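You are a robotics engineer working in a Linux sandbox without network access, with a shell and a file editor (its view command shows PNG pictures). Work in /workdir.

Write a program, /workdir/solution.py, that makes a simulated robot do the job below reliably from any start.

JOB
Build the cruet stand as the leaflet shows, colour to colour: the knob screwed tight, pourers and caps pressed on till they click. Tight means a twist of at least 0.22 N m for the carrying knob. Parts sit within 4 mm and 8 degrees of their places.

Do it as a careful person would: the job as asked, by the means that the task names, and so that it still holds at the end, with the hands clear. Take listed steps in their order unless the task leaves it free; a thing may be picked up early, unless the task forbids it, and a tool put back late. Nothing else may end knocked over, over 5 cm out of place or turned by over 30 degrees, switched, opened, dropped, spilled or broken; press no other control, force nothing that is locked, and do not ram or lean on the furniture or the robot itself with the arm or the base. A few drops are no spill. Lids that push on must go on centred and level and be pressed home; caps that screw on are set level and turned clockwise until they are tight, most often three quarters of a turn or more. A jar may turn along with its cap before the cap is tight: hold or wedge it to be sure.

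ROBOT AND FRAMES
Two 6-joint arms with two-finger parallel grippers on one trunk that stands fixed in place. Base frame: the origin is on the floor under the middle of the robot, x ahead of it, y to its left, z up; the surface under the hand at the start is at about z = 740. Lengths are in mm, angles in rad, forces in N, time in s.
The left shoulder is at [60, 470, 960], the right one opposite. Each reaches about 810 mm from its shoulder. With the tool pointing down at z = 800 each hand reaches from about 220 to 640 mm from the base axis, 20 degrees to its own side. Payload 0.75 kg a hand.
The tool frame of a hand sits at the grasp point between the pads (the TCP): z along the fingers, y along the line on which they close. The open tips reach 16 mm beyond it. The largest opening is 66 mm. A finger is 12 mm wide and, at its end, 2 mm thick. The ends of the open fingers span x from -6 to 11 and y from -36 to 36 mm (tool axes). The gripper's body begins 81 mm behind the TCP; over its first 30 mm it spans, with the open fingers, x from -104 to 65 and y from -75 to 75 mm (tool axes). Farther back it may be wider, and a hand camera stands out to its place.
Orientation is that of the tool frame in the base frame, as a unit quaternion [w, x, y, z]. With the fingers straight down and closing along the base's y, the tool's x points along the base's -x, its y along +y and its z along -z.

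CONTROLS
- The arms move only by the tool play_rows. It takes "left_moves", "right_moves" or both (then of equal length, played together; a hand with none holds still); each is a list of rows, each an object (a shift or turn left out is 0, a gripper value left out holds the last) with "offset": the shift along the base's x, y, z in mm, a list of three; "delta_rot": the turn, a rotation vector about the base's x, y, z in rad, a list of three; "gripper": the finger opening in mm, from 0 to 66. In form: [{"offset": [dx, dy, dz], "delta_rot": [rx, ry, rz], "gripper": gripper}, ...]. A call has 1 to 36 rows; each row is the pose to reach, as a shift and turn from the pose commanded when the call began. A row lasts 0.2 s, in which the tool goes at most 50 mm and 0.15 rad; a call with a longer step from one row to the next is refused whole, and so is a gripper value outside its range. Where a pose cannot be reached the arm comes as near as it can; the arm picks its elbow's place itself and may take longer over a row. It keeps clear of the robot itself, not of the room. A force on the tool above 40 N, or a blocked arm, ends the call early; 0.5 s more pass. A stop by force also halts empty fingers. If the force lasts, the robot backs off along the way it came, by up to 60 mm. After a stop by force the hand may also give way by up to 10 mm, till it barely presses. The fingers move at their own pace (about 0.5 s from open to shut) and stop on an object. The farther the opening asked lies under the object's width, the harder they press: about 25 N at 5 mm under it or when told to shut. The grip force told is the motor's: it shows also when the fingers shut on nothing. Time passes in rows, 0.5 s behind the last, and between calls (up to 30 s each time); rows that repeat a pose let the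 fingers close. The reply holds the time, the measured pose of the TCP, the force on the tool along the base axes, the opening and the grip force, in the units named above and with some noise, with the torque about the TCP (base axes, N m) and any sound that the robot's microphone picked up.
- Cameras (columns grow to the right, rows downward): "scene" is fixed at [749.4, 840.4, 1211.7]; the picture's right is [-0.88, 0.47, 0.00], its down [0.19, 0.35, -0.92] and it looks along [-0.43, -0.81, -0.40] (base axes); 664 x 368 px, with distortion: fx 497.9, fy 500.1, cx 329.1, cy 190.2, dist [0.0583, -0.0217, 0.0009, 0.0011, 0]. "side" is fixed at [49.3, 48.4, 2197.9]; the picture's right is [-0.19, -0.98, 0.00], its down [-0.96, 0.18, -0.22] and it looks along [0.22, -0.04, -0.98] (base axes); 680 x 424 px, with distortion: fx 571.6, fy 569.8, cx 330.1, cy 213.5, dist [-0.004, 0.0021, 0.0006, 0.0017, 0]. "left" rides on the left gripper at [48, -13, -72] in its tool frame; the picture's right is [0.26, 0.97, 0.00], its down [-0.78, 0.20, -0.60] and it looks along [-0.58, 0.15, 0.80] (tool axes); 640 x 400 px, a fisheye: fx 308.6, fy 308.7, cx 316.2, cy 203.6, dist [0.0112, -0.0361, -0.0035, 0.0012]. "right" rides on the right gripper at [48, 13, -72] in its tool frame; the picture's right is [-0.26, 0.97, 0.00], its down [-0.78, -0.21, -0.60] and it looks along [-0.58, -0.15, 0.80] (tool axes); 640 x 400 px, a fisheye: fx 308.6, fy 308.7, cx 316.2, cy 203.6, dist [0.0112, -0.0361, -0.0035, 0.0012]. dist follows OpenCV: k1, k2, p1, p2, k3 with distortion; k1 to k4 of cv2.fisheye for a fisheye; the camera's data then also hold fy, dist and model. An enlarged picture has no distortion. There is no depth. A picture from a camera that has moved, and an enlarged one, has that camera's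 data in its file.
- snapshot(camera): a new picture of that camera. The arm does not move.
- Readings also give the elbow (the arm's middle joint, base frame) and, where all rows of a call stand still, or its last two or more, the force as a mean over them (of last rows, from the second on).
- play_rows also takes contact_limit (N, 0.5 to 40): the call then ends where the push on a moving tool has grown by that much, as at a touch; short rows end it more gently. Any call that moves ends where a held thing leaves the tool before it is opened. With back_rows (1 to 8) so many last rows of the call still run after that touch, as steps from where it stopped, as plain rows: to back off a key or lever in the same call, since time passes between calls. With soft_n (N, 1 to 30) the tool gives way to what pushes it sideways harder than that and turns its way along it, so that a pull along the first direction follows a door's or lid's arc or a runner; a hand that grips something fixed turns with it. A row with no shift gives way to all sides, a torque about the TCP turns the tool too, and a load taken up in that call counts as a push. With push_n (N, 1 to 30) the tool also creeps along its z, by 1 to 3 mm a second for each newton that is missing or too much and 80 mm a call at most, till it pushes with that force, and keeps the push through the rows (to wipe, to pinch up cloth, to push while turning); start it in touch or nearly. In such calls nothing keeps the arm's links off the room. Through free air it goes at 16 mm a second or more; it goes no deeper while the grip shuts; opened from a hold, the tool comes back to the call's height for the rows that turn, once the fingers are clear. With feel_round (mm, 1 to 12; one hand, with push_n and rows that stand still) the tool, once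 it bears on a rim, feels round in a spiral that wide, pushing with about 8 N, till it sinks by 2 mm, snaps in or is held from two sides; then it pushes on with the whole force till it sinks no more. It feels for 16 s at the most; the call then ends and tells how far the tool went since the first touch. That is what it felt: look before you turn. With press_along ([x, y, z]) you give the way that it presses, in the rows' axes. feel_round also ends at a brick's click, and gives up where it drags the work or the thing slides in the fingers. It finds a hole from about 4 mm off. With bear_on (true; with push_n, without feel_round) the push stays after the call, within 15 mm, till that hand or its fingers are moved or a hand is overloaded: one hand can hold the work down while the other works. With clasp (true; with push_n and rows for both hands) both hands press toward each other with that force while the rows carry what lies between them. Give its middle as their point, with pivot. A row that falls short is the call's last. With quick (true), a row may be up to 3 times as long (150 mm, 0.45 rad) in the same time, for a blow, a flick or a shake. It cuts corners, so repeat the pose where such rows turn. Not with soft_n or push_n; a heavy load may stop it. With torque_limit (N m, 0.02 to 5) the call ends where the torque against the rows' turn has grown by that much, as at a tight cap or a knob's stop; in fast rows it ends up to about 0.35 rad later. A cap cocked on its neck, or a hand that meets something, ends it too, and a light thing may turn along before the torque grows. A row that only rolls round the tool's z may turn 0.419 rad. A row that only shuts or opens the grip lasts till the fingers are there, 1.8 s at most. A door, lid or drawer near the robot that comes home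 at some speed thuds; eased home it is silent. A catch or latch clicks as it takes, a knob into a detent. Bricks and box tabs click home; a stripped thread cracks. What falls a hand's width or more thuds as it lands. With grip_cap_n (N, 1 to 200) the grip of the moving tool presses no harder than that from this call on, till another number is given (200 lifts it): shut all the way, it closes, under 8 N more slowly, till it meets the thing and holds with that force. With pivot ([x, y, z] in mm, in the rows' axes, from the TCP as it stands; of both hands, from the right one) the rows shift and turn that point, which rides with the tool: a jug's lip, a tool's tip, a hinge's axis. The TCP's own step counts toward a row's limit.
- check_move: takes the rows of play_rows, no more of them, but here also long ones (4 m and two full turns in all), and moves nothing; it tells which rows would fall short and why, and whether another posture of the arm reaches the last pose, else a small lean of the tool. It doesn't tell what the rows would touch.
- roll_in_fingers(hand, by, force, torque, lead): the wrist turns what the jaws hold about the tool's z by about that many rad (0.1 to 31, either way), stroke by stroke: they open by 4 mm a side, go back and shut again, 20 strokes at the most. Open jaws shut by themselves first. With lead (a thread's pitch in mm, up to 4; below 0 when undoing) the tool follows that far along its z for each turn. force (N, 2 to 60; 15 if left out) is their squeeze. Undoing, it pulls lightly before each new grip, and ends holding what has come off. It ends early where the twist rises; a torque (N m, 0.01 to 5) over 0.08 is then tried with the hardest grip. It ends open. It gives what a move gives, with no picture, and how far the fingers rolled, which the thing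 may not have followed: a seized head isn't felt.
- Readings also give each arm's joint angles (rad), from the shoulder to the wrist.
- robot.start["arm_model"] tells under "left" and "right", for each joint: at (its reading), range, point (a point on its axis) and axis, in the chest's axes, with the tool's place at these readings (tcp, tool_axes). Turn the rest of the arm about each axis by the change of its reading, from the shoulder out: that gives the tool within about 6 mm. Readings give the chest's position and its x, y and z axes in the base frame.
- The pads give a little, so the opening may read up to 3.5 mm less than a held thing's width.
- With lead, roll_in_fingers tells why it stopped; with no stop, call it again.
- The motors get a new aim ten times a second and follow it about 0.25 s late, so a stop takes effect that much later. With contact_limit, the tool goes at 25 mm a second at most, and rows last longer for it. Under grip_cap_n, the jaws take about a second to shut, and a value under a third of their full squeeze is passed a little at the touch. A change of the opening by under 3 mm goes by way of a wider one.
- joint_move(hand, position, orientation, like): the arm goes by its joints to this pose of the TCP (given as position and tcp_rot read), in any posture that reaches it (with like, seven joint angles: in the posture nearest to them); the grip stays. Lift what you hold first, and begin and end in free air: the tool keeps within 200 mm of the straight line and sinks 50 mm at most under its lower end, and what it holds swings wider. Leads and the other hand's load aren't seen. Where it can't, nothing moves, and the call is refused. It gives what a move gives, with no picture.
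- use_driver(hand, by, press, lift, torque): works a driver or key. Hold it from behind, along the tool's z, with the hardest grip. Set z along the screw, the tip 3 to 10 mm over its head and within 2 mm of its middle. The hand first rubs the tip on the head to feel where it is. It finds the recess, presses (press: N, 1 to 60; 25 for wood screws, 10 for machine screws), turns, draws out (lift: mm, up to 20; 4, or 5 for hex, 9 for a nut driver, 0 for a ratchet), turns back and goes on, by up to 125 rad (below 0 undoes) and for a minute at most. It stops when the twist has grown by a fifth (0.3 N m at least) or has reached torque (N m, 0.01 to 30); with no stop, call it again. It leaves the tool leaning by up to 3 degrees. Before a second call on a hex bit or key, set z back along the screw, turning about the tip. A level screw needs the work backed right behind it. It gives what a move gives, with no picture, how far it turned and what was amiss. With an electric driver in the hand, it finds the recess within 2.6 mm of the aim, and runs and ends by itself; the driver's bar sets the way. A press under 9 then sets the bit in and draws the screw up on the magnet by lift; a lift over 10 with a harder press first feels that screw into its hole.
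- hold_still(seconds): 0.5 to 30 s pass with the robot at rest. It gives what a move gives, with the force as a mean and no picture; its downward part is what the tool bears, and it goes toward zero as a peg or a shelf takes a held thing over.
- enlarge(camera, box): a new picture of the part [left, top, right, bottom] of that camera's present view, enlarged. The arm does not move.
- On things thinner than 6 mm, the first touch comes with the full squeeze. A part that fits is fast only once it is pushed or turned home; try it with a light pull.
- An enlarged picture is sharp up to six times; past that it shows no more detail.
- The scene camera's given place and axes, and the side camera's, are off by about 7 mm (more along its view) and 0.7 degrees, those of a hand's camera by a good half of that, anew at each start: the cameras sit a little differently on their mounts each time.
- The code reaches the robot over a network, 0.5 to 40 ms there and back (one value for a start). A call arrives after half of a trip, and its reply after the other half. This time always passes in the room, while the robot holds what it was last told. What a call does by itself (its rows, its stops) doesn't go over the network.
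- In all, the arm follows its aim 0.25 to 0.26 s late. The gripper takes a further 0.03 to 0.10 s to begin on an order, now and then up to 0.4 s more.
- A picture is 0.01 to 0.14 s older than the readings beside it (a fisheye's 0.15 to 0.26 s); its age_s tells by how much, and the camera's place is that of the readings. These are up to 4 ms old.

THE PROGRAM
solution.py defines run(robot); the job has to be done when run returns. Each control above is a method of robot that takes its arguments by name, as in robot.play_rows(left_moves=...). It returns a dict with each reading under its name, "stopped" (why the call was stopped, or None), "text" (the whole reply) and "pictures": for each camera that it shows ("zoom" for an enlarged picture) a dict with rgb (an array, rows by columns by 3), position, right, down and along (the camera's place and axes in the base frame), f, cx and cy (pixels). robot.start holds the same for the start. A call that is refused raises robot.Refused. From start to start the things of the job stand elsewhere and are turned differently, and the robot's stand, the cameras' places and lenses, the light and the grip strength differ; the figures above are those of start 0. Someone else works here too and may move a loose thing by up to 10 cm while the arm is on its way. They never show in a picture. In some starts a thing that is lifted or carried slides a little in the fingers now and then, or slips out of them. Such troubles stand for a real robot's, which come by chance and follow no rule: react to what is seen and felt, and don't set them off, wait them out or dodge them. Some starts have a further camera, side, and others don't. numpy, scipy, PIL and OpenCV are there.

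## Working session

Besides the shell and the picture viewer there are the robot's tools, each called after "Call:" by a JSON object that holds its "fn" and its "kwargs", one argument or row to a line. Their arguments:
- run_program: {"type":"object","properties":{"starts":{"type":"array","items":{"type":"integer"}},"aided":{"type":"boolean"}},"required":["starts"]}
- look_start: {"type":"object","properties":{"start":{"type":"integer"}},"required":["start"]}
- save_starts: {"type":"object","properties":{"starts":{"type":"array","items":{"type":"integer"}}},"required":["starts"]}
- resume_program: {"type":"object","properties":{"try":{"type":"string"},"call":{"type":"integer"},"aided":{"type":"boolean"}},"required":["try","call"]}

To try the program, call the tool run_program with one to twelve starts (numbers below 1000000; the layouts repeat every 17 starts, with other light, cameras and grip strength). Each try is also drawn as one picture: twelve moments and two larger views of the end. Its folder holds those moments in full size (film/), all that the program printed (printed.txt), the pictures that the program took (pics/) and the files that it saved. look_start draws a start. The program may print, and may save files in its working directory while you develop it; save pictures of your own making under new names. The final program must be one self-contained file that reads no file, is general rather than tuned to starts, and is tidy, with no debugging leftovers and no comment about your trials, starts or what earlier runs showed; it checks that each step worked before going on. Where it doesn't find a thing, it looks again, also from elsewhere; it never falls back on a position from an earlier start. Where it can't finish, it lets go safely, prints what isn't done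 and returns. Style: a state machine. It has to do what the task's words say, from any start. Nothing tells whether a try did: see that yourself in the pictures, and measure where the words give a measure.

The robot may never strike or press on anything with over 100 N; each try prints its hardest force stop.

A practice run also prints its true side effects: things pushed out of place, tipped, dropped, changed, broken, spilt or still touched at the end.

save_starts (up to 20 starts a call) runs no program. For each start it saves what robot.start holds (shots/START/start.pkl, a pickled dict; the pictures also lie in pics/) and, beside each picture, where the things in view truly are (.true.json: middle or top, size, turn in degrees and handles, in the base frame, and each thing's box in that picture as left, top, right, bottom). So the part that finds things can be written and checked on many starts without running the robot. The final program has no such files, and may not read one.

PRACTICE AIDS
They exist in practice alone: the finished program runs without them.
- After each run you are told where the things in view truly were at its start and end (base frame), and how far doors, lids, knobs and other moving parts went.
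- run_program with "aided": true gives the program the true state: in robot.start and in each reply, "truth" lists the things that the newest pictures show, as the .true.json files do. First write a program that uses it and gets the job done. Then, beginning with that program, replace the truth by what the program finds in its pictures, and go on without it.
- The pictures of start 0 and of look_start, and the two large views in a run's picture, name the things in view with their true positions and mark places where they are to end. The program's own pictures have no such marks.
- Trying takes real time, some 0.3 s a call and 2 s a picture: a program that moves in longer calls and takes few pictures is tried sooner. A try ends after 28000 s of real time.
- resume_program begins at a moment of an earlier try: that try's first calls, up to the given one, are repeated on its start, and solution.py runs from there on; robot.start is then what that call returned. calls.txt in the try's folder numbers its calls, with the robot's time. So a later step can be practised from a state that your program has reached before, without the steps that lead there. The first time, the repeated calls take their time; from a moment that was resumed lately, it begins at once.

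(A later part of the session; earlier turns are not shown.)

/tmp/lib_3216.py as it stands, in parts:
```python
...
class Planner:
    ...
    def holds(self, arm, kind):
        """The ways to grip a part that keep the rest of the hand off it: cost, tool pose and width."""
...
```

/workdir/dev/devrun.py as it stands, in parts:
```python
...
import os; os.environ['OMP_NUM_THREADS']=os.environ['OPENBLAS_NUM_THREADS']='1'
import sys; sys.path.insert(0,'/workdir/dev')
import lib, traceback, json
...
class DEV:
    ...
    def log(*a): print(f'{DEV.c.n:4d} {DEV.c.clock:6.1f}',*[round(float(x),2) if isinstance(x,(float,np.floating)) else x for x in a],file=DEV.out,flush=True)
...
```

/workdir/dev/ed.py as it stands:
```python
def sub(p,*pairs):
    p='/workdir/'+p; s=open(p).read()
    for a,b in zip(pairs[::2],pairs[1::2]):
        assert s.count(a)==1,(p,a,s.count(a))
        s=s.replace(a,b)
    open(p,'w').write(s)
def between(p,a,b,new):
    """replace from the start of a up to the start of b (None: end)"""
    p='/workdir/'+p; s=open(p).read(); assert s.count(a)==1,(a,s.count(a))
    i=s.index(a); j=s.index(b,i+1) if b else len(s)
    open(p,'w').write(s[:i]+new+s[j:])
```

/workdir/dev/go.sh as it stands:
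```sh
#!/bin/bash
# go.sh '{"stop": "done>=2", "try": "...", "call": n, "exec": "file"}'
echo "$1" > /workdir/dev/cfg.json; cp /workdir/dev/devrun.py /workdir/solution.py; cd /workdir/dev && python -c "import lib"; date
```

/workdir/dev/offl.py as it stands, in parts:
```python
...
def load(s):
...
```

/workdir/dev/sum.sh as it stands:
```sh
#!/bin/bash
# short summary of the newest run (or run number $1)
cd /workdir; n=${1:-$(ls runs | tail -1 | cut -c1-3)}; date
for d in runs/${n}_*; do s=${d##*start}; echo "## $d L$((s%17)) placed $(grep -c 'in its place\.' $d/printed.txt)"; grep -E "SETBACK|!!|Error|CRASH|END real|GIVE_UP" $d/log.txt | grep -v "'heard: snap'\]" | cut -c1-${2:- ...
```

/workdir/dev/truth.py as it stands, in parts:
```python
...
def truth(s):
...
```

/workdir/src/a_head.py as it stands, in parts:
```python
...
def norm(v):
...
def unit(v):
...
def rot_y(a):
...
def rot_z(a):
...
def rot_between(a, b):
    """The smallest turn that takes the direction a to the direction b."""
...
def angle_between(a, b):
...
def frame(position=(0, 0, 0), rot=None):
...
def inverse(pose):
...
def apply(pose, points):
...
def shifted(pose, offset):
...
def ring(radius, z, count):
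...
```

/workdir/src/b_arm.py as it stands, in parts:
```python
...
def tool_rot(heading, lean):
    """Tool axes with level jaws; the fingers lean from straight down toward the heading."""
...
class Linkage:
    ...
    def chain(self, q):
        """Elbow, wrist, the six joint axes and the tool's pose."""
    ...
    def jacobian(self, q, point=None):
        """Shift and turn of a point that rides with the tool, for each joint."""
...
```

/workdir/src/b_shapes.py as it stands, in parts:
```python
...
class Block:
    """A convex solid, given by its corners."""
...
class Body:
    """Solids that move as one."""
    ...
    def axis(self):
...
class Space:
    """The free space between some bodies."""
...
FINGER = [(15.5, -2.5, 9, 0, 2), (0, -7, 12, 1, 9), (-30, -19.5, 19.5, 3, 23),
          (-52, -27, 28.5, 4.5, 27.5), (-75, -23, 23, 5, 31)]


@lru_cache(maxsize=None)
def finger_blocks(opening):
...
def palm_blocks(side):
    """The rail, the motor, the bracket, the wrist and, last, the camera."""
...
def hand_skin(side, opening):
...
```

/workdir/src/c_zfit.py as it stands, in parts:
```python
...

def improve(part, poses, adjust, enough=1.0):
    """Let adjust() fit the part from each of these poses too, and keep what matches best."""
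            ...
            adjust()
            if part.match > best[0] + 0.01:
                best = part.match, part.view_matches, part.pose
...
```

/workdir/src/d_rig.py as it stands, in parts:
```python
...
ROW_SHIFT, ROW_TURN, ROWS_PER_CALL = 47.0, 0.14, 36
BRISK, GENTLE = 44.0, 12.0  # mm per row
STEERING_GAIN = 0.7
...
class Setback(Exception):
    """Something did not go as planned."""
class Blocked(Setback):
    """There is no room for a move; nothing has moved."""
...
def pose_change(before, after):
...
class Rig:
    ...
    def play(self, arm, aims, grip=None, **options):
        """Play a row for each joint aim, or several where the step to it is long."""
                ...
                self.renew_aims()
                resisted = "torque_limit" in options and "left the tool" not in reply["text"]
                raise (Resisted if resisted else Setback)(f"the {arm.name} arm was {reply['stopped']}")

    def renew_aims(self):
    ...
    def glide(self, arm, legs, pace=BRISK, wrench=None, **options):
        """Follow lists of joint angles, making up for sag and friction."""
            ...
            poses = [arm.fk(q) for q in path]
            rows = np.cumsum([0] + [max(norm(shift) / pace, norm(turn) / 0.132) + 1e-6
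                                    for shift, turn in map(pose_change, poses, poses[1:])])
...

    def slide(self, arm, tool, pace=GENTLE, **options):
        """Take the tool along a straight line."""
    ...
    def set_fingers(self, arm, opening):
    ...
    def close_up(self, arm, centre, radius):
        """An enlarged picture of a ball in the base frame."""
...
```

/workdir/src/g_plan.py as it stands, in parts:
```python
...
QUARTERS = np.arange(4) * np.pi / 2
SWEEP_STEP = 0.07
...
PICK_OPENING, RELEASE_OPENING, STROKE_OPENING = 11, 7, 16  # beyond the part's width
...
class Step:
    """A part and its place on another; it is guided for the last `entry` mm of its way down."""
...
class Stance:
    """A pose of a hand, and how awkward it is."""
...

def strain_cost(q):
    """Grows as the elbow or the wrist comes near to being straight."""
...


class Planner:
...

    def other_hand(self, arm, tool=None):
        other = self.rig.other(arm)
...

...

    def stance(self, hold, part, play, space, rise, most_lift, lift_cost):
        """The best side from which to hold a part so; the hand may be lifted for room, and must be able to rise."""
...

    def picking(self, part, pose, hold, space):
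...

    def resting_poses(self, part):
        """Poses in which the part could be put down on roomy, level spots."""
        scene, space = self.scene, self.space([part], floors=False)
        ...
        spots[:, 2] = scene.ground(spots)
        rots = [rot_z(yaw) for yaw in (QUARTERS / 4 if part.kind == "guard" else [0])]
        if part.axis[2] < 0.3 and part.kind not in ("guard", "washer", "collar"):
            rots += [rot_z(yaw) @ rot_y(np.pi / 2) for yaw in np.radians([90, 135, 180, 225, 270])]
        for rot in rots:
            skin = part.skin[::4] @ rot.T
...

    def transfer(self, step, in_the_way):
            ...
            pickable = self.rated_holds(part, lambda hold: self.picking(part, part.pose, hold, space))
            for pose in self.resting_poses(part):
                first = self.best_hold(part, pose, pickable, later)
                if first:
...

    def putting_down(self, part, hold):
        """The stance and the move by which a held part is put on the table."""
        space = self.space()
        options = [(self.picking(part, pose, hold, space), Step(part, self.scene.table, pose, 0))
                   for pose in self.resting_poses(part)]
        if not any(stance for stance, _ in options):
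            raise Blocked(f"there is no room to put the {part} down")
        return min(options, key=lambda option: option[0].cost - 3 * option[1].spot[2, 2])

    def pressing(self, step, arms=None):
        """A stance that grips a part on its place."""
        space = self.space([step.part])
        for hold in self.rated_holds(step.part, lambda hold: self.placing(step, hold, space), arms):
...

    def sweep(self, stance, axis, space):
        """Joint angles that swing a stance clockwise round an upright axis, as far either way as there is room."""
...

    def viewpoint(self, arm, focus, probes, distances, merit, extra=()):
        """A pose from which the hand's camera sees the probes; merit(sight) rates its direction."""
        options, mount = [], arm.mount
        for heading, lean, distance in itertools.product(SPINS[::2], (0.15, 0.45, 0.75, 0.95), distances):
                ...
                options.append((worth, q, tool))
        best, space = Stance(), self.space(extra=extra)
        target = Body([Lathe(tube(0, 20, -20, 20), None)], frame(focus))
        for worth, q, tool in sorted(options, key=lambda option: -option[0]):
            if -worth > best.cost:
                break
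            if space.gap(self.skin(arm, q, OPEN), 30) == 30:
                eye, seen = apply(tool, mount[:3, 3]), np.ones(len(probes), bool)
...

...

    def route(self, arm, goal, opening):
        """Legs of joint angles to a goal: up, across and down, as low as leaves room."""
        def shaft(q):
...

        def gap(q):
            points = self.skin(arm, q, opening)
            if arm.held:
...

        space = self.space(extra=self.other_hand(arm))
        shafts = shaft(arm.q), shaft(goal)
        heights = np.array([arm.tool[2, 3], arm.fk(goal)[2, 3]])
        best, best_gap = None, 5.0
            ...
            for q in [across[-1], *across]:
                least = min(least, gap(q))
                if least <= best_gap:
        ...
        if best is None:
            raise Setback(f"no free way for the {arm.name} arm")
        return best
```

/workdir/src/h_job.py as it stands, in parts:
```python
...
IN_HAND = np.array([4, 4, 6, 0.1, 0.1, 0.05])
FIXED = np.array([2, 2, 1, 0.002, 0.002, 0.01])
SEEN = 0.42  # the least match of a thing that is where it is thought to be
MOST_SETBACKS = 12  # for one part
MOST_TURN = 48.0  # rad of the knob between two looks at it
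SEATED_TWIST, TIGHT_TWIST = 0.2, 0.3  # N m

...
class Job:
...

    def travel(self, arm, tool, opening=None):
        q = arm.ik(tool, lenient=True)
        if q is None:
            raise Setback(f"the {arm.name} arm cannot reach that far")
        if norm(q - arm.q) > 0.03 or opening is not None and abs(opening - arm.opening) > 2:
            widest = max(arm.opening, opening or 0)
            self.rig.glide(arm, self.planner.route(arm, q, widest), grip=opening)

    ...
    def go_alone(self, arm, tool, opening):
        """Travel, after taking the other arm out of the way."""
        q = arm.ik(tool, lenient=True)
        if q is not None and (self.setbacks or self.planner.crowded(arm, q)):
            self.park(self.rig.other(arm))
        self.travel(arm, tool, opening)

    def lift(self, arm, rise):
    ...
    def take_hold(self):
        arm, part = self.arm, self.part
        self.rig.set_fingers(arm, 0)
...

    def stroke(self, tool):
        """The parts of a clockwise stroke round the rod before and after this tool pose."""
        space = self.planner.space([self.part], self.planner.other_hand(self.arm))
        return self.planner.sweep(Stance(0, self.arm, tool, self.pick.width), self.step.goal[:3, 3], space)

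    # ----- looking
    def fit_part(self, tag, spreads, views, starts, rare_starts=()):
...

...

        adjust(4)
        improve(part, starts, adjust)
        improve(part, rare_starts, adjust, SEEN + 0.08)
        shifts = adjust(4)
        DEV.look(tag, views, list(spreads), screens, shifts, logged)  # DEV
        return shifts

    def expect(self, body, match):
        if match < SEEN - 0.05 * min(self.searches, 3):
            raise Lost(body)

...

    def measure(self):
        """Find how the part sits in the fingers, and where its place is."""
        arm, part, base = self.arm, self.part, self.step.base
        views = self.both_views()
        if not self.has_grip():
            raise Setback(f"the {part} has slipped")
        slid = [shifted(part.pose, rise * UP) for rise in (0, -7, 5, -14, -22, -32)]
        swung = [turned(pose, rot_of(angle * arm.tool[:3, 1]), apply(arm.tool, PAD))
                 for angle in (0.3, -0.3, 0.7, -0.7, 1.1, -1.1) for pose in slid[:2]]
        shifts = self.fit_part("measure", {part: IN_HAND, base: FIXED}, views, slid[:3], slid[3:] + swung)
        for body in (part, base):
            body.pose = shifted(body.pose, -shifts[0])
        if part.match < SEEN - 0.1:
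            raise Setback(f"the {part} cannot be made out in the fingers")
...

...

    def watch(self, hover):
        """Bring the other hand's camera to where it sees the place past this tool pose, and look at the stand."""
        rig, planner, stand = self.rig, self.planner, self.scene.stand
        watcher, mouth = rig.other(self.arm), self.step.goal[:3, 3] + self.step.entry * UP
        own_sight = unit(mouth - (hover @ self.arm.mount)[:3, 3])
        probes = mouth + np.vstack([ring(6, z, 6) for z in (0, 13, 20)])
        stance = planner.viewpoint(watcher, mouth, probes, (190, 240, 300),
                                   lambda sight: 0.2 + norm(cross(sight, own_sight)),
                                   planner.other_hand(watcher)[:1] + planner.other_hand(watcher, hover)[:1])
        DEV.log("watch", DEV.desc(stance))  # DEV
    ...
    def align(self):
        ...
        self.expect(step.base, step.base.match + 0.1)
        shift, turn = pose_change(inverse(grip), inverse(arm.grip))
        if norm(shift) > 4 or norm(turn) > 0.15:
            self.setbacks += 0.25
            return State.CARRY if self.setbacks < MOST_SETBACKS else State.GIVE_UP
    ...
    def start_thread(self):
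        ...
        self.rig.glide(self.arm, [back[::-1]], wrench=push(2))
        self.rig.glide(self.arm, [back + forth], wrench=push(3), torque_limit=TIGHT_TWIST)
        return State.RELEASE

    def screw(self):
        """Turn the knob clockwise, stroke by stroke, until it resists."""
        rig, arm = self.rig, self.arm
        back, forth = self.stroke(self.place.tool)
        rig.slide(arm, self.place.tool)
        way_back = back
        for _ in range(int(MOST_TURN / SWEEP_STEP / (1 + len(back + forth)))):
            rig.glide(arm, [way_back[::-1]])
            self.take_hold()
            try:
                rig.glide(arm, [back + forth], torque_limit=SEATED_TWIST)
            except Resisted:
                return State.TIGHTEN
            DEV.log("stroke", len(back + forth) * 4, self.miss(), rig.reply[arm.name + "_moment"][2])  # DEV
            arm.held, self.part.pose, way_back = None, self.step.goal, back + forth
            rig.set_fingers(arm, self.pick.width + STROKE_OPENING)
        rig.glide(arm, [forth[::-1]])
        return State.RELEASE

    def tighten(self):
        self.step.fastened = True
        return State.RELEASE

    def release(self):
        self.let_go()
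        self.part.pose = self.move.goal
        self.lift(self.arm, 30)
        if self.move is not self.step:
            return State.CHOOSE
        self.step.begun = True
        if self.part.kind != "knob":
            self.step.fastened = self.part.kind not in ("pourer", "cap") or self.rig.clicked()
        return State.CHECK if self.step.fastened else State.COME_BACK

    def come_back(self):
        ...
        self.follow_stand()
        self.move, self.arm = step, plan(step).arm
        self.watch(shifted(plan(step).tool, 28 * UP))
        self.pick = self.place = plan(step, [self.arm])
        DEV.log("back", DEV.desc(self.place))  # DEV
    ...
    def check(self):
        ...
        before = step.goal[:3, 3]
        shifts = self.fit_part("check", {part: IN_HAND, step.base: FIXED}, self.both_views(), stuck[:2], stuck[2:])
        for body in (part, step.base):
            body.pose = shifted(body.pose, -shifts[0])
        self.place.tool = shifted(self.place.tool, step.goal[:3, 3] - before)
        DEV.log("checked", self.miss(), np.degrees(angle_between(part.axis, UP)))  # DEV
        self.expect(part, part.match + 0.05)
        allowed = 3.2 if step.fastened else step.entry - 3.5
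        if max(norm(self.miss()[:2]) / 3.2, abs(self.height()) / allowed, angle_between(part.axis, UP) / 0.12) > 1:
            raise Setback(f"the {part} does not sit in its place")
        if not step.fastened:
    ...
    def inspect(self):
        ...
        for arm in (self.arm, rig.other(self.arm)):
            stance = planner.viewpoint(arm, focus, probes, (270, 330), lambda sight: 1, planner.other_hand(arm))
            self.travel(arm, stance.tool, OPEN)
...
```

```bash
cd /workdir; cat > /tmp/e3.py <<'E'
import sys; sys.path.insert(0,'/workdir/dev')
from ed import *
sub('src/d_rig.py','''                resisted = "torque_limit" in options and "left the tool" not in reply["text"]
                raise (Resisted if resisted else Setback)(f"the {arm.name} arm was {reply['stopped']}")
''','''                raise (Resisted if "torque grew" in reply["text"] else Setback)(reply["stopped"])
''')
g='src/g_plan.py'
between(g,'    def other_hand(self','    def stance(self','''    def limbs(self, arm, q):
        """An arm's hand and forearm in a posture, as bodies."""
        elbow, wrist, _, tool = arm.chain(q)
        return [Body(finger_blocks(round(arm.opening)) + palm_blocks(arm.side), tool),
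                Body([FOREARM_BLOCK], frame(wrist, rot_between(UP, elbow - wrist)))]

    def other_limbs(self, arm):
        """The other arm, with what it holds."""
        other = self.rig.other(arm)
        return self.limbs(other, other.q) + ([other.held] if other.held else [])

    def skin(self, arm, q, opening):
        """Points on the hand and the forearm."""
        elbow, wrist, _, tool = arm.chain(q)
        return np.vstack([apply(tool, hand_skin(arm.side, round(min(opening, OPEN)))),
                          wrist + FOREARM_SKIN @ rot_between(UP, elbow - wrist).T])

''')
sub('src/b_shapes.py','''          (-52, -27, 28.5, 4.5, 27.5), (-75, -23, 23, 5, 31)]
''','''          (-52, -27, 28.5, 4.5, 27.5), (-75, -23, 23, 5, 31)]
FOREARM_SKIN = np.vstack([ring(32, z, 10) for z in range(50, 301, 25)])
FOREARM_BLOCK = Block(np.vstack([ring(42, z, 8) for z in (0, 330)]))
''')
sub(g,'''    def viewpoint(self, arm, focus, probes, distances, merit, extra=()):
        """A pose from which the hand's camera sees the probes; merit(sight) rates its direction."""
''','''    def viewpoint(self, arm, focus, probes, distances, merit, extra=(), lane=()):
        """A pose from which the hand's camera sees the probes; merit(sight) rates its direction.

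        The pose leaves the other arm room to go through the postures of the lane.
        """
''','''        best, space = Stance(), self.space(extra=extra)
''','''        best, space = Stance(), self.space(extra=extra)
        room = Space(space.bodies + [body for q in lane for body in self.limbs(self.rig.other(arm), q)])
''','if space.gap(self.skin(arm, q, OPEN), 30) == 30:','if room.gap(self.skin(arm, q, OPEN), 30) == 30:',
'''    def route(self, arm, goal, opening):
        """Legs of joint angles to a goal: up, across and down, as low as leaves room."""''','''    def route(self, arm, goal, opening, limbs):
        """Legs of joint angles to a goal: up, across and down, as low as leaves room beside the other arm's limbs."""''',
'''        def gap(q):
''','''        def gap(q, space):
''','''        space = self.space(extra=self.other_hand(arm))
        shafts = shaft(arm.q), shaft(goal)
''','''        space, overhead = self.space(extra=limbs), Space([*limbs, self.scene.leaflet])
        shafts = [[q, *itertools.takewhile(lambda q: gap(q, overhead) > 12, shaft(q)[1:])] for q in (arm.q, goal)]
''','least = min(least, gap(q))','least = min(least, gap(q, space))','raise Setback(f"no free way','raise Blocked(f"no free way',
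'''    def resting_poses(self, part):
        """Poses in which the part could be put down on roomy, level spots."""''','''    def resting_poses(self, part, rots):
        """Poses, turned like these, in which the part could be put down on roomy, level spots."""''',
'''        rots = [rot_z(yaw) for yaw in (QUARTERS / 4 if part.kind == "guard" else [0])]
        if part.axis[2] < 0.3 and part.kind not in ("guard", "washer", "collar"):
            rots += [rot_z(yaw) @ rot_y(np.pi / 2) for yaw in np.radians([90, 135, 180, 225, 270])]
''','','''            for pose in self.resting_poses(part):
''','''            for pose in self.resting_poses(part, resting_turns(part.kind, part.axis[2] < 0.7)):
''','''def strain_cost(q):''','''def resting_turns(kind, may_lie):
    """The ways in which a part may be turned when it is put down."""
    rots = [rot_z(yaw) for yaw in (QUARTERS / 4 if kind == "guard" else [0])]
    if may_lie and kind not in ("guard", "washer", "collar"):
        tilt = 1.2 if kind == "pourer" else np.pi / 2
        rots += [rot_z(yaw) @ rot_y(tilt) for yaw in np.radians([90, 135, 180, 225, 270])]
    return rots


def strain_cost(q):''')
between(g,'    def putting_down(','    def pressing(','''    def putting_down(self, part, hold):
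        """The stance and the move by which a held part is put on the table: upright, lying, or as it hangs."""
        space = self.space()
        hanging = [tool_rot(-0.6 * hold.arm.side, lean) @ hold.tool[:3, :3].T for lean in (0.1, 0.6)]
        for rots in (resting_turns(part.kind, False), resting_turns(part.kind, True), hanging):
            options = [(self.picking(part, pose, hold, space), Step(part, self.scene.table, pose, 0))
                       for pose in self.resting_poses(part, rots)]
            if any(stance for stance, _ in options):
                return min(options, key=lambda option: option[0].cost)
        raise Blocked(f"there is no room to put the {part} down")

''')
sub('src/c_zfit.py','if part.match > best[0] + 0.01:','if part.match > best[0] + margin:','def improve(part, poses, adjust, enough=1.0):','def improve(part, poses, adjust, enough=1.0, margin=0.01):','''    return shifts



def improve''','''    return shifts


def improve''')
p='src/h_job.py'
sub(p,'''FIXED = np.array([2, 2, 1, 0.002, 0.002, 0.01])
''','''LEVEL = np.array([4, 4, 6, 0.002, 0.002, 0.05])
FIXED = np.array([2, 2, 0.01, 0.002, 0.002, 0.01])
''','SEATED_TWIST, TIGHT_TWIST = 0.2, 0.3  # N m','SEATED_TWIST, TIGHT_TWISTS = 0.2, (0.35, 0.23)  # N m',
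'self.planner.route(arm, q, widest)','self.planner.route(arm, q, widest, self.planner.other_limbs(arm))',
'''        if q is not None and (self.setbacks or self.planner.crowded(arm, q)):
            self.park(self.rig.other(arm))
        self.travel(arm, tool, opening)
''','''        if q is not None and not self.planner.crowded(arm, q):
            with suppress(Blocked):
                return self.travel(arm, tool, opening)
        self.park(self.rig.other(arm))
        return self.travel(arm, tool, opening)
''','"""Travel, after taking the other arm out of the way."""','"""Travel; the other arm is parked first if it is in the way."""',
'self.planner.other_hand(self.arm))','self.planner.other_limbs(self.arm))','planner.other_hand(arm))','planner.other_limbs(arm))',
'improve(part, starts, adjust)','improve(part, starts, adjust, 0.75, 0.05)','improve(part, rare_starts, adjust, SEEN + 0.08)','improve(part, rare_starts, adjust, SEEN + 0.08, 0.05)',
'''        views = self.both_views()
        if not self.has_grip():
            raise Setback(f"the {part} has slipped")
''','''        views = self.both_views()
        if not self.has_grip():
            raise Setback(f"the {part} has slipped")
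''','''        shifts = self.fit_part("measure", {part: IN_HAND, base: FIXED}, views, slid[:3], slid[3:] + swung)
        for body in (part, base):
            body.pose = shifted(body.pose, -shifts[0])
''','''        self.fit_at_place("measure", views, slid[:3], slid[3:] + swung)
''','arm, part, base = self.arm, self.part, self.step.base','arm, part = self.arm, self.part',
'''    def measure(self):''','''    def fit_at_place(self, tag, views, starts, rare_starts):
        """Fit the part and what bears it, in the terms of the first view's arm."""
        part, base = self.part, self.step.base
        spreads = {part: LEVEL if part.kind == "washer" else IN_HAND, base: FIXED}
        if part.kind in ("washer", "knob"):
            spreads[self.scene.part("collar")] = FIXED
        shifts = self.fit_part(tag, spreads, views, starts, rare_starts)
        for body in spreads:
            body.pose = shifted(body.pose, -shifts[0])

    def measure(self):''',
'''        shifts = self.fit_part("check", {part: IN_HAND, step.base: FIXED}, self.both_views(), stuck[:2], stuck[2:])
        for body in (part, step.base):
            body.pose = shifted(body.pose, -shifts[0])
''','''        self.fit_at_place("check", self.both_views(), stuck[:2], stuck[2:])
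''','''        self.expect(part, part.match + 0.05)
        allowed = 3.2 if step.fastened else step.entry - 3.5
        if max(norm(self.miss()[:2]) / 3.2, abs(self.height()) / allowed, angle_between(part.axis, UP) / 0.12) > 1:
''','''        self.expect(part, part.match + 0.12)
        off, most_height = part.middle - part.at(step.goal).middle, 3.2 if step.fastened else step.entry - 3.5
        if norm(off[:2]) > 3.2 or abs(off[2]) > most_height or angle_between(part.axis, UP) > 0.12:
''','''        shift, turn = pose_change(inverse(grip), inverse(arm.grip))
        if norm(shift) > 4 or norm(turn) > 0.15:
''','''        if norm(arm.grip[:3, 3] - grip[:3, 3]) > 6 or angle_between(arm.grip[:3, 2], grip[:3, 2]) > 0.15:
''','''    def watch(self, hover):
        """Bring the other hand's camera to where it sees the place past this tool pose, and look at the stand."""
        rig, planner, stand = self.rig, self.planner, self.scene.stand
        watcher, mouth = rig.other(self.arm), self.step.goal[:3, 3] + self.step.entry * UP
        own_sight = unit(mouth - (hover @ self.arm.mount)[:3, 3])
''','''    def watch(self, hover, strokes=()):
        """Bring the other hand's camera to where it sees the place past this tool pose, and look at the stand."""
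        rig, planner, arm, stand = self.rig, self.planner, self.arm, self.scene.stand
        watcher, mouth = rig.other(arm), self.step.goal[:3, 3] + self.step.entry * UP
        own_sight, goal = unit(mouth - (hover @ arm.mount)[:3, 3]), self.joints(arm, hover)
        lane = np.vstack([*planner.route(arm, goal, arm.opening, []), *strokes])[::3]
''','''                                   planner.other_hand(watcher)[:1] + planner.other_hand(watcher, hover)[:1])''',
'''                                   planner.limbs(arm, arm.q) + planner.limbs(arm, goal), lane)''',
'''    def travel(self, arm, tool, opening=None):
        q = arm.ik(tool, lenient=True)
        if q is None:
            raise Setback(f"the {arm.name} arm cannot reach that far")
''','''    def joints(self, arm, tool):
        q = arm.ik(tool, lenient=True)
        if q is None:
            raise Blocked(f"the {arm.name} arm cannot reach that far")
        return q

    def travel(self, arm, tool, opening=None):
        q = self.joints(arm, tool)
''','''        q = arm.ik(tool, lenient=True)
        if q is not None and not self.planner.crowded(arm, q):''','''        if not self.planner.crowded(arm, self.joints(arm, tool)):''',
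'''        self.move, self.arm = step, plan(step).arm
        self.watch(shifted(plan(step).tool, 28 * UP))
''','''        stance = plan(step)
        self.move, self.arm, strokes = step, stance.arm, []
        if self.part.kind == "knob":
            strokes = sum(planner.sweep(stance, step.goal[:3, 3], planner.space([self.part])), [])
        self.watch(shifted(stance.tool, 28 * UP), strokes)
''','torque_limit=TIGHT_TWIST)','torque_limit=SEATED_TWIST)')
between(p,'    def screw(self):','    def release(self):','''    def screw(self):
        """Turn the knob clockwise, stroke by stroke, until it resists."""
        rig, arm, height = self.rig, self.arm, self.height()
        back, forth = self.stroke(self.place.tool)
        rig.slide(arm, self.place.tool)
        turn = (max(height, 0) + 2) / PITCH * 2 * np.pi
        for _ in range(1 + int(turn / SWEEP_STEP / len(back + forth))):
            self.hold_afresh(back + forth, 0)
            try:
                rig.glide(arm, [back + forth], torque_limit=SEATED_TWIST)
            except Resisted:
                return State.TIGHTEN
            DEV.log("stroke", len(back + forth) * 4, self.miss(), rig.reply[arm.name + "_moment"][2])  # DEV
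        if height < 1:
            print("The knob is down and the fingers slip on it; its twist could not be felt.")
            self.step.fastened = True
        self.hold_afresh(back + forth, len(back))
        return State.RELEASE

    def tighten(self):
        """Twist the knob slowly. It is tight when it stands the twist that is asked for."""
        back, forth = self.stroke(self.place.tool)
        first = max(0, len(back) - 3)
        for twist in TIGHT_TWISTS:
            self.hold_afresh(back + forth, first)
            try:
                self.rig.glide(self.arm, [(back + forth)[first:first + 6]], CREEPING, torque_limit=twist)
            except Resisted:
                self.step.fastened = True
            DEV.log("twist", twist, self.step.fastened, self.rig.reply[self.arm.name + "_moment"][2])  # DEV
        return State.RELEASE

''')
sub(p,'''        return self.planner.sweep(Stance(0, self.arm, tool, self.pick.width), self.step.goal[:3, 3], space)
''','''        back, forth = self.planner.sweep(Stance(0, self.arm, tool, self.pick.width), self.step.goal[:3, 3], space)
        if not back + forth:
            raise Blocked("the hand has no room to turn the knob")
        return back, forth

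    def hold_afresh(self, stroke, index):
        """Open the fingers, swing them round the knob to this posture of a stroke, and shut them."""
        arm, now = self.arm, norm(stroke - self.arm.q).argmin()
        if arm.held:
            arm.held = None
            self.rig.set_fingers(arm, self.pick.width + STROKE_OPENING)
        self.rig.glide(arm, [stroke[now:index + 1] or stroke[index:now + 1][::-1]])
        self.part.pose = self.step.goal
        self.take_hold()
''','MOST_TURN = 48.0  # rad of the knob between two looks at it','PITCH = 1.25  # of the thread')
sub('src/d_rig.py','BRISK, GENTLE = 44.0, 12.0  # mm per row','BRISK, GENTLE, CREEPING = (44.0, 0.132), (12.0, 0.1), (4.0, 0.02)  # mm and rad per row',
'max(norm(shift) / pace, norm(turn) / 0.132) + 1e-6','max(norm(shift) / pace[0], norm(turn) / pace[1]) + 1e-6')
E
python /tmp/e3.py; grep -n "other_hand" src/*.py; grep -h inspect runs/020*/log.txt | sed 's/| /\n/g' | cut -c1-70 | head -22
```

```text
src/c_view.py:28:    other_hand = ()
src/c_view.py:66:        return [hand_body(self.arm, self.tool, self.opening), *self.other_hand]
src/d_rig.py:159:        view.other_hand = [Body(finger_blocks(round(other.opening)) + palm_blocks(other.side), other.tool)]
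1082 1356.0 inspect 
stand m0.73/0.68/0.75 d[ 0.   0.1 -0.5] t0.2 
knob m0.87/0.83/0.88 d[-0.2  0.2 -0.3] t0.2 
green pourer m0.72/0.69/0.72 d[-0.5  0.6 -0.2] t0.6 
yellow pourer m0.79/0.80/0.75 d[-0.5  0.7 -0.2] t0.6 
red pourer m0.77/0.72/0.80 d[-0.5 -0.3 -0.2] t0.3 
blue pourer m0.66/0.67/0.62 d[ 0.3 -0.4 -0. ] t0.7 
green cap m0.81/0.81/0.78 d[-0.6  0.7 -0.1] t0.5 
yellow cap m0.92/0.90/0.90 d[-0.5  0.7 -0.1] t0.4 
red cap m0.85/0.85/0.83 d[-0.7 -0.2 -0.1] t0.4 
blue cap m0.70/0.67/0.70 d[ 0.4 -0.4  0.1] t0.9 
1074 1459.6 inspect 
stand m0.71/0.73/0.69 d[ 0.2  0.  -0.4] t0.2 
knob m0.82/0.85/0.79 d[ 0.3  0.3 -0.2] t0.1 
green pourer m0.74/0.71/0.74 d[-0.4  0.4 -0.2] t0.9 
yellow pourer m0.80/0.81/0.75 d[ 0.1  0.8 -0.1] t0.5 
red pourer m0.75/0.71/0.78 d[-0.4 -0.6  0. ] t0.2 
blue pourer m0.59/0.33/0.65 d[ 0.5 -0.8 -0.1] t1.8 
green cap m0.77/0.77/0.75 d[-0.3  0.6 -0.2] t0.4 
yellow cap m0.87/0.85/0.85 d[0.1 0.9 0. ] t0.4 
red cap m0.85/0.91/0.79 d[-0.5 -0.5  0.1] t0.2 
blue cap m0.66/0.53/0.68 d[ 0.9 -0.6 -0.3] t1.9 
```

```bash
cd /workdir/dev; export OMP_NUM_THREADS=1 OPENBLAS_NUM_THREADS=1; python - <<'E'
from lib import *
np.set_printoptions(precision=2,suppress=True,linewidth=200)
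for s in (242,243):
    arms,M=pickle.load(open(f'/workdir/runs/020_start{s}/moves.pkl','rb')); A={a.name:a for a in arms}
    R=[]
    for m in M:
        a=A[m['arm']]; tau=a.told.jacobian(m['q']).T@np.r_[m['f'],np.array(m['m'])*1e3]/1e3; d=(m['q']-m['aim']-a.sag(m['q']))*1e3
        if m['state']=='SCREW' and m['rows']>10 and m['held']: R.append(np.r_[tau,d])
        if m['state']=='TIGHTEN' and m['rows']>3: print(s,m['n'],m['held'],m['rows'],tau,d)
    print('free',np.mean(R[:-1],0),np.std(R[:-1],0))
    F=np.array([[abs((A[m['arm']].told.jacobian(m['q']).T@np.r_[m['f'],np.array(m['m'])*1e3]/1e3)[5]),abs(m['q']-m['aim'])[5]*1e3] for m in M if m['state'] in('LOOK','CARRY','REACH')]); print(np.percentile(F,[25,50,75,95],axis=0).T)
E
```

```text
242 688 None 6 [ 1.7  -0.76  1.95  0.04  1.32  0.05] [  8.42 -13.05   9.36  -3.42  -8.6    5.03]
242 692 knob 28 [ 1.53  1.63  2.47 -0.02  0.98  0.06] [ -156.12   -14.51     9.1   1161.97   -15.42 -1501.58]
242 702 knob 28 [-1.21  0.41  2.73 -0.07  1.23 -0.26] [ -4.71  -6.63   5.67  11.39  -1.94 -26.51]
free [ -2.98  -0.17   3.     0.1    3.08  -0.01  -5.41 -14.14  10.07  -1.98  -7.09  -2.78] [0.25 0.35 0.36 0.15 0.22 0.06 1.   1.99 3.55 2.53 3.7  2.81]
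[[ 0.05  0.08  0.11  0.15]
 [ 3.25  6.12  9.28 12.87]]
243 578 None 4 [-1.21  2.09 -2.17  0.02 -1.73 -0.04] [ -6.32  16.22 -13.35   6.     5.03  -3.51]
243 582 knob 28 [-1.48 -0.42  2.48  0.07  1.44 -0.08] [ -6.93  -8.37   7.03   8.14  -3.63 -15.99]
243 586 None 6 [ 1.26  0.02  3.11 -0.17  1.85 -0.01] [  5.39 -12.49   9.89  -6.16  -8.28   5.5 ]
243 590 knob 28 [-1.    0.11  2.77 -0.09  1.42 -0.33] [ -7.79 -10.53   4.94  10.67  -3.66 -25.4 ]
243 594 None 6 [ 1.91 -0.14  3.26 -0.09  2.07  0.  ] [  4.76 -10.45   2.9   -9.57   2.75  11.95]
243 598 knob 28 [-1.45 -0.17  3.07 -0.09  1.84 -0.21] [-4.51 -9.89  3.65 -4.69  2.1  -4.86]
243 602 None 6 [ 1.67 -0.19  2.9  -0.07  1.84  0.02] [  5.48 -12.16   7.01  -2.73  -5.74   0.8 ]
243 606 knob 28 [-1.33 -0.13  3.3   0.07  1.86 -0.19] [ -5.34 -11.41   3.7    1.11   2.49 -11.13]
free [ -3.28  -0.05   2.9    0.1    3.8    0.07  -5.84 -17.04  17.16   1.31  -9.49   0.91] [0.38 0.33 0.32 0.18 0.34 0.06 0.42 3.03 6.02 2.12 4.22 3.01]
[[ 0.04  0.06  0.1   0.15]
 [ 2.45  4.62  7.92 14.25]]
```

```bash
cd /workdir/dev
cat > x_tight.py <<'E'
old=Job.tighten
def tighten(job):
    arm,part=job.arm,job.part; Job.tighten=old
    Y=[]
    def tr():
        rig.close_up(rig.other(arm),part.foot,60)
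        y=DEV.truth['carrying knob']['yaw']-DEV.truth['cruet stand']['yaw']; Y.append(y)
        return 'cw %d'%((Y[0]-y+180)%360-180),DEV.truth['cruet stand']['yaw']
    def path(depth=0):
        t=job.place.tool; back,forth=job.stroke(shifted(t,depth*t[:3,2])); return back+forth,len(back)
    def go(tag,a,b,pace,cap=200,depth=0,**o):
        P,m=path(depth); job.hold_afresh(P,m+a)
        if cap!=go.cap: rig.play(arm,[arm.aim]*3,0,grip_cap_n=cap); go.cap=cap
        leg=P[m+a:m+b+1] if a<b else P[m+b:m+a+1][::-1]
        try: rig.glide(arm,[leg],pace,**o); r='ran %.2f'%rig.reply[arm.name+'_moment'][2]
        except Resisted as e: r=str(e)[:17]
        DEV.log('X',tag,o,'grip',arm.grip_force,r,*tr())
    go.cap=200; tr()
    def loosen():
        for k in range(3):
            if (Y[0]-Y[-1]+180)%360-180>-25: go('loosen',5,-5,GENTLE)
    loosen()
    for lim in (.04,.04,.04,.08,.12,.16,.2,.25,.3): go('slow',-3,3,(4,.012),torque_limit=lim)
    for cap,depth in ((19,0),(19,9)):
        loosen()
        go('fast',-10,10,BRISK,cap,depth,torque_limit=.2)
        go('slow',-2,2,CREEPING,cap,depth,torque_limit=.2)
        go('slow',-2,2,CREEPING,cap,depth)
        go('fast',-10,10,BRISK,cap,depth)
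        go('fast',-10,10,BRISK,cap,depth)
    go('full',-10,10,BRISK); go('full',-2,2,CREEPING)
    return old(job)
Job.tighten=tighten
E
./go.sh '{"exec":"/workdir/dev/x_tight.py"}'
```

```text
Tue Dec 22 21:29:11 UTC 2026
```

Call:
{"fn": "run_program", "kwargs": {
  "starts": [245,246,247,248],
  "aided": true
}}

```text
start 245: the program ran to its end; ended at 178 s after 159 calls; force stops 0; side effects: cs wine is still touched; picture: runs/021_start245/film.png
truly, at the start (base frame, mm): cruet stand middle [455.0, -17.0, 823.0], turned -85.0 degrees; olive oil cruet middle [391.0, 454.0, 764.0], turned 176.0 degrees; sesame oil cruet middle [313.0, 453.0, 764.0], turned 1.0 degrees; wine vinegar cruet middle [544.0, 293.0, 810.0], turned 104.0 degrees; cider vinegar cruet middle [578.0, 399.0, 802.0], turned -125.0 degrees; beech column middle [466.0, 245.0, 799.0], turned -90.0 degrees; neck guard middle [486.0, -239.0, 756.0], turned 77.0 degrees; beech collar middle [254.0, 134.0, 746.0], turned 119.0 degrees; brass washer middle [321.0, 245.0, 757.0], turned -90.0 degrees; carrying knob middle [381.0, 212.0, 782.0], turned -83.0 degrees; green pourer middle [264.0, -75.0, 768.0], turned -13.0 degrees; yellow pourer middle [416.0, -484.0, 753.0], turned -178.0 degrees; red pourer middle [327.0, -436.0, 768.0], turned -153.0 degrees; blue pourer middle [287.0, 53.0, 768.0], turned -57.0 degrees; green dust cap middle [269.0, -429.0, 747.0], turned 172.0 degrees; yellow dust cap middle [237.0, -147.0, 749.0], turned -80.0 degrees
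truly, at the end (base frame, mm): cruet stand middle [455.0, -17.0, 823.0], turned -85.0 degrees; olive oil cruet middle [391.0, 454.0, 764.0], turned 176.0 degrees; sesame oil cruet middle [313.0, 453.0, 764.0], turned 1.0 degrees; wine vinegar cruet middle [589.0, 157.0, 933.0], turned 112.0 degrees; cider vinegar cruet middle [578.0, 399.0, 802.0], turned -125.0 degrees; beech column middle [466.0, 245.0, 799.0], turned -90.0 degrees; neck guard middle [486.0, -239.0, 756.0], turned 77.0 degrees; beech collar middle [254.0, 134.0, 746.0], turned 119.0 degrees; brass washer middle [321.0, 245.0, 757.0], turned -90.0 degrees; carrying knob middle [381.0, 212.0, 782.0], turned -83.0 degrees; green pourer middle [264.0, -75.0, 768.0], turned -13.0 degrees; yellow pourer middle [416.0, -484.0, 753.0], turned -178.0 degrees; red pourer middle [327.0, -436.0, 768.0], turned -153.0 degrees; blue pourer middle [287.0, 53.0, 768.0], turned -57.0 degrees; green dust cap middle [269.0, -429.0, 747.0], turned 172.0 degrees; yellow dust cap middle [237.0, -147.0, 749.0], turned -80.0 degrees
Setback: the left arm cannot reach that far
Setback: a move was refused: row 1 steps farther than a row can; nothing moved
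Setback: a move was refused: row 1 steps farther than a row can; nothing moved
Setback: a move was refused: row 1 steps farther than a row can; nothing moved
Setback: a move was refused: row 1 steps farther than a row can; nothing moved
Setback: a move was refused: row 1 steps farther than a row can; nothing moved
Setback: a move was refused: row 1 steps farther than a row can; nothing moved
Setback: a move was refused: row 1 steps farther than a row can; nothing moved
Setback: a move was refused: row 1 steps farther than a row can; nothing moved
Setback: a move was refused: row 1 steps farther than a row can; nothing moved
Setback: a move was refused: row 1 steps farther than a row can; nothing moved
Setback: a move was refused: row 1 steps farther than a row can; nothing moved
Setback: a move was refused: row 1 steps farther than a row can; nothing moved
Not done: green cruet, yellow cruet, red cruet, blue cruet, column, guard, collar, washer, knob, green pourer, yellow pourer, red pourer, blue pourer, green cap, yellow cap, red cap, blue cap (a move was refused: row 1 steps farther than a row can; nothing moved).

start 246: the program ran to its end; ended at 1512 s after 987 calls; force stops 0; side effects: none; picture: runs/021_start246/film.png
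truly, at the start (base frame, mm): cruet stand middle [470.0, -15.0, 823.0], turned -91.0 degrees; olive oil cruet middle [291.0, 163.0, 802.0], turned 123.0 degrees; sesame oil cruet middle [470.0, 413.0, 802.0], turned -87.0 degrees; wine vinegar cruet middle [726.0, 249.0, 802.0], turned 89.0 degrees; cider vinegar cruet middle [602.0, 137.0, 810.0], turned -118.0 degrees; beech column middle [516.0, 245.0, 799.0], turned -90.0 degrees; neck guard middle [534.0, -250.0, 756.0], turned -90.0 degrees; beech collar middle [354.0, 407.0, 746.0], turned 112.0 degrees; brass washer middle [371.0, 245.0, 757.0], turned -90.0 degrees; carrying knob middle [608.0, -31.0, 774.0], turned 179.0 degrees; green pourer middle [286.0, -32.0, 768.0], turned -147.0 degrees; yellow pourer middle [478.0, -424.0, 768.0], turned -138.0 degrees; red pourer middle [302.0, -123.0, 768.0], turned -178.0 degrees; blue pourer middle [281.0, -426.0, 768.0], turned 131.0 degrees; green dust cap middle [390.0, -137.0, 747.0], turned -6.0 degrees; yellow dust cap middle [421.0, -441.0, 749.0], turned 87.0 degrees
truly, at the end (base frame, mm): cruet stand middle [477.0, -27.0, 823.0], turned -101.0 degrees; olive oil cruet middle [488.0, 32.0, 820.0], turned 22.0 degrees; sesame oil cruet middle [419.0, -15.0, 820.0], turned 130.0 degrees; wine vinegar cruet middle [465.0, -86.0, 820.0], turned 62.0 degrees; cider vinegar cruet middle [535.0, -38.0, 820.0], turned 130.0 degrees; beech column middle [477.0, -27.0, 809.0], turned 126.0 degrees; neck guard middle [477.0, -27.0, 869.0], turned -12.0 degrees; beech collar middle [477.0, -27.0, 883.0], turned -40.0 degrees; brass washer middle [477.0, -27.0, 890.0], turned 47.0 degrees; carrying knob middle [477.0, -27.0, 925.0], turned 76.0 degrees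; green pourer middle [286.0, -32.0, 768.0], turned -147.0 degrees; yellow pourer middle [478.0, -424.0, 768.0], turned -138.0 degrees; red pourer middle [302.0, -123.0, 768.0], turned -178.0 degrees; blue pourer middle [281.0, -426.0, 768.0], turned 131.0 degrees; green dust cap middle [390.0, -137.0, 747.0], turned -6.0 degrees; yellow dust cap middle [421.0, -441.0, 749.0], turned 87.0 degrees
The red cruet is in its place.
The blue cruet is in its place.
The yellow cruet is in its place.
The green cruet is in its place.
The column is in its place.
The guard is in its place.
The collar is in its place.
The washer is in its place.
Setback: the fingers missed the knob
Setback: the stand is not to be seen
Not done: knob, green pourer, yellow pourer, red pourer, blue pourer, green cap, yellow cap, red cap, blue cap (the stand is not to be seen).

start 247: the program ran to its end; ended at 2046 s after 1451 calls; force stops 0; side effects: none; picture: runs/021_start247/film.png
truly, at the start (base frame, mm): cruet stand middle [498.0, 39.0, 823.0], turned -87.0 degrees; olive oil cruet middle [352.0, 124.0, 802.0], turned -179.0 degrees; sesame oil cruet middle [690.0, 334.0, 802.0], turned 90.0 degrees; wine vinegar cruet middle [589.0, 315.0, 810.0], turned -91.0 degrees; cider vinegar cruet middle [500.0, 222.0, 810.0], turned -180.0 degrees; beech column middle [516.0, 295.0, 799.0], turned -90.0 degrees; neck guard middle [534.0, -217.0, 756.0], turned -88.0 degrees; beech collar middle [292.0, 110.0, 746.0], turned -159.0 degrees; brass washer middle [371.0, 295.0, 757.0], turned -90.0 degrees; carrying knob middle [468.0, 391.0, 782.0], turned 56.0 degrees; green pourer middle [373.0, -399.0, 768.0], turned 148.0 degrees; yellow pourer middle [327.0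, -129.0, 776.0], turned -27.0 degrees; red pourer middle [284.0, -340.0, 768.0], turned 91.0 degrees; blue pourer middle [342.0, 57.0, 768.0], turned 174.0 degrees; green dust cap middle [313.0, 3.0, 749.0], turned -94.0 degrees; yellow dust cap middle [388.0, -261.0, 757.0], turned 22.0 degrees
truly, at the end (base frame, mm): cruet stand middle [483.0, 29.0, 823.0], turned -100.0 degrees; olive oil cruet middle [493.0, 88.0, 820.0], turned 179.0 degrees; sesame oil cruet middle [424.0, 40.0, 820.0], turned 43.0 degrees; wine vinegar cruet middle [471.0, -30.0, 820.0], turned -23.0 degrees; cider vinegar cruet middle [542.0, 18.0, 820.0], turned 30.0 degrees; beech column middle [482.0, 29.0, 809.0], turned 120.0 degrees; neck guard middle [482.0, 29.0, 869.0], turned -12.0 degrees; beech collar middle [483.0, 29.0, 883.0], turned -75.0 degrees; brass washer middle [483.0, 29.0, 890.0], turned 39.0 degrees; carrying knob middle [483.0, 29.0, 925.0], turned -117.0 degrees; green pourer middle [493.0, 88.0, 895.0], turned 173.0 degrees; yellow pourer middle [424.0, 40.0, 895.0], turned -13.0 degrees; red pourer middle [471.0, -30.0, 895.0], turned -95.0 degrees; blue pourer middle [542.0, 18.0, 895.0], turned 39.0 degrees; green dust cap middle [493.0, 88.0, 920.0], turned -77.0 degrees; yellow dust cap middle [424.0, 40.0, 920.0], turned -31.0 degrees
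The red cruet is in its place.
The blue cruet is in its place.
The yellow cruet is in its place.
The green cruet is in its place.
The column is in its place.
The guard is in its place.
Setback: the collar is not to be seen
The collar is in its place.
The washer is in its place.
Setback: the fingers missed the knob
Setback: the stand is not to be seen
The knob is down and the fingers slip on it; its twist could not be felt.
The knob is in its place.
Setback: no free way for the right arm
Setback: the green pourer cannot be put on as it is held
The blue pourer is in its place.
The green pourer is in its place.
The yellow pourer is in its place.
The red pourer is in its place.
The green cap is in its place.
Setback: the blue cap cannot be put on as it is held
Setback: the right arm cannot reach that far
Setback: the blue cap cannot be put on as it is held
The yellow cap is in its place.
Setback: the blue cap cannot be put on as it is held
The blue cap is in its place.
The red cap is in its place.

start 248: the program ran to its end; ended at 2063 s after 1402 calls; force stops 0; side effects: none; picture: runs/021_start248/film.png
truly, at the start (base frame, mm): cruet stand middle [519.0, -15.0, 823.0], turned 1.0 degrees; olive oil cruet middle [438.0, 411.0, 802.0], turned 174.0 degrees; sesame oil cruet middle [337.0, -17.0, 802.0], turned -41.0 degrees; wine vinegar cruet middle [754.0, 352.0, 764.0], turned 92.0 degrees; cider vinegar cruet middle [580.0, 317.0, 810.0], turned -135.0 degrees; beech column middle [566.0, 245.0, 799.0], turned -90.0 degrees; neck guard middle [593.0, -252.0, 756.0], turned -89.0 degrees; beech collar middle [382.0, 161.0, 754.0], turned 150.0 degrees; brass washer middle [421.0, 245.0, 757.0], turned -90.0 degrees; carrying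 knob middle [341.0, 227.0, 774.0], turned -96.0 degrees; green pourer middle [667.0, -85.0, 768.0], turned -16.0 degrees; yellow pourer middle [459.0, -346.0, 776.0], turned 110.0 degrees; red pourer middle [330.0, -424.0, 768.0], turned -98.0 degrees; blue pourer middle [541.0, -401.0, 776.0], turned 2.0 degrees; green dust cap middle [636.0, -137.0, 749.0], turned 91.0 degrees; yellow dust cap middle [591.0, -382.0, 757.0], turned 118.0 degrees
truly, at the end (base frame, mm): cruet stand middle [528.0, -31.0, 823.0], turned -12.0 degrees; olive oil cruet middle [469.0, -17.0, 820.0], turned -129.0 degrees; sesame oil cruet middle [514.0, -90.0, 820.0], turned -72.0 degrees; wine vinegar cruet middle [587.0, -44.0, 820.0], turned -14.0 degrees; cider vinegar cruet middle [541.0, 28.0, 820.0], turned -172.0 degrees; beech column middle [528.0, -31.0, 809.0], turned -82.0 degrees; neck guard middle [528.0, -31.0, 869.0], turned -14.0 degrees; beech collar middle [528.0, -31.0, 883.0], turned 61.0 degrees; brass washer middle [528.0, -31.0, 890.0], turned 157.0 degrees; carrying knob middle [528.0, -31.0, 925.0], turned -34.0 degrees; green pourer middle [469.0, -17.0, 895.0], turned -71.0 degrees; yellow pourer middle [514.0, -90.0, 895.0], turned 58.0 degrees; red pourer middle [587.0, -44.0, 895.0], turned 180.0 degrees; blue pourer middle [541.0, 28.0, 895.0], turned -75.0 degrees; green dust cap middle [469.0, -17.0, 920.0], turned 85.0 degrees; yellow dust cap middle [514.0, -90.0, 920.0], turned 142.0 degrees
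The yellow cruet is in its place.
The red cruet is in its place.
The green cruet is in its place.
The blue cruet is in its place.
The column is in its place.
The guard is in its place.
The collar is in its place.
The washer is in its place.
Setback: the fingers missed the knob
Setback: the stand is not to be seen
The knob is down and the fingers slip on it; its twist could not be felt.
The knob is in its place.
The blue pourer is in its place.
The red pourer is in its place.
The green pourer is in its place.
The yellow pourer is in its place.
The blue cap is in its place.
The red cap is in its place.
The green cap is in its place.
The yellow cap is in its place.
```

```bash
cd /workdir; sed -i "s/grep -v \"'heard: snap'\\\\]\"/grep -vE \"'heard: snap'\\\\]|torque grew\"/" dev/sum.sh; dev/sum.sh 021 170 10; for s in 245 246 247 248; do grep " X " runs/021_start$s/log.txt | cut -c15- | sed "s/'torque_limit': //; s/stopped in //" > /tmp/x$s; done; paste /tmp/x24[5-8] | column -t -s$'\t'
```

```text
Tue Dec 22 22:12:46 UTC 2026
## runs/021_start245 L7 placed 0
 107  130.7 SETBACK the left arm cannot reach that far
 112  134.8 SETBACK a move was refused: row 1 steps farther than a row can; nothing moved
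 117  139.2 SETBACK a move was refused: row 1 steps farther than a row can; nothing moved
 119  140.2 SETBACK a move was refused: row 1 steps farther than a row can; nothing moved
 124  144.5 SETBACK a move was refused: row 1 steps farther than a row can; nothing moved
 129  149.2 SETBACK a move was refused: row 1 steps farther than a row can; nothing moved
 131  150.4 SETBACK a move was refused: row 1 steps farther than a row can; nothing moved
 136  155.0 SETBACK a move was refused: row 1 steps farther than a row can; nothing moved
 141  161.1 SETBACK a move was refused: row 1 steps farther than a row can; nothing moved
 143  162.2 SETBACK a move was refused: row 1 steps farther than a row can; nothing moved
## runs/021_start246 L8 placed 8
 706 1069.5 SETBACK the fingers missed the knob
 711 1074.6 SETBACK the stand is not to be seen
 985 1505.5 == GIVE_UP knob real 1972
 987 1512.5 END real 1975.33 cpu 100.82 {'joint_move': array([68. , 73.2]), 'hold_still': array([161. , 131.4]), 'enlarge': array([208. , 197.2]), 'play_rows': array([ 55
## runs/021_start247 L9 placed 17
 355  422.3 SETBACK the collar is not to be seen
 815 1208.2 SETBACK the fingers missed the knob
 820 1213.9 SETBACK the stand is not to be seen
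 951 1415.9 SETBACK no free way for the right arm
 952 1417.9 SETBACK the green pourer cannot be put on as it is held
1221 1758.5 SETBACK the blue cap cannot be put on as it is held
1282 1831.0 SETBACK the right arm cannot reach that far
1283 1832.6 SETBACK the blue cap cannot be put on as it is held
1350 1918.5 SETBACK the blue cap cannot be put on as it is held
1451 2045.5 END real 2360.06 cpu 143.69 {'joint_move': array([42. , 34.1]), 'hold_still': array([255. , 204.4]), 'enlarge': array([332. , 302.1]), 'play_rows': array([ 82
## runs/021_start248 L10 placed 17
 743 1121.7 SETBACK the fingers missed the knob
 748 1126.8 SETBACK the stand is not to be seen
1402 2062.6 END real 2470.28 cpu 147.29 {'joint_move': array([54., 49.]), 'hold_still': array([225. , 178.4]), 'enlarge': array([305. , 288.7]), 'play_rows': array([ 818.bash: column: command not found
```

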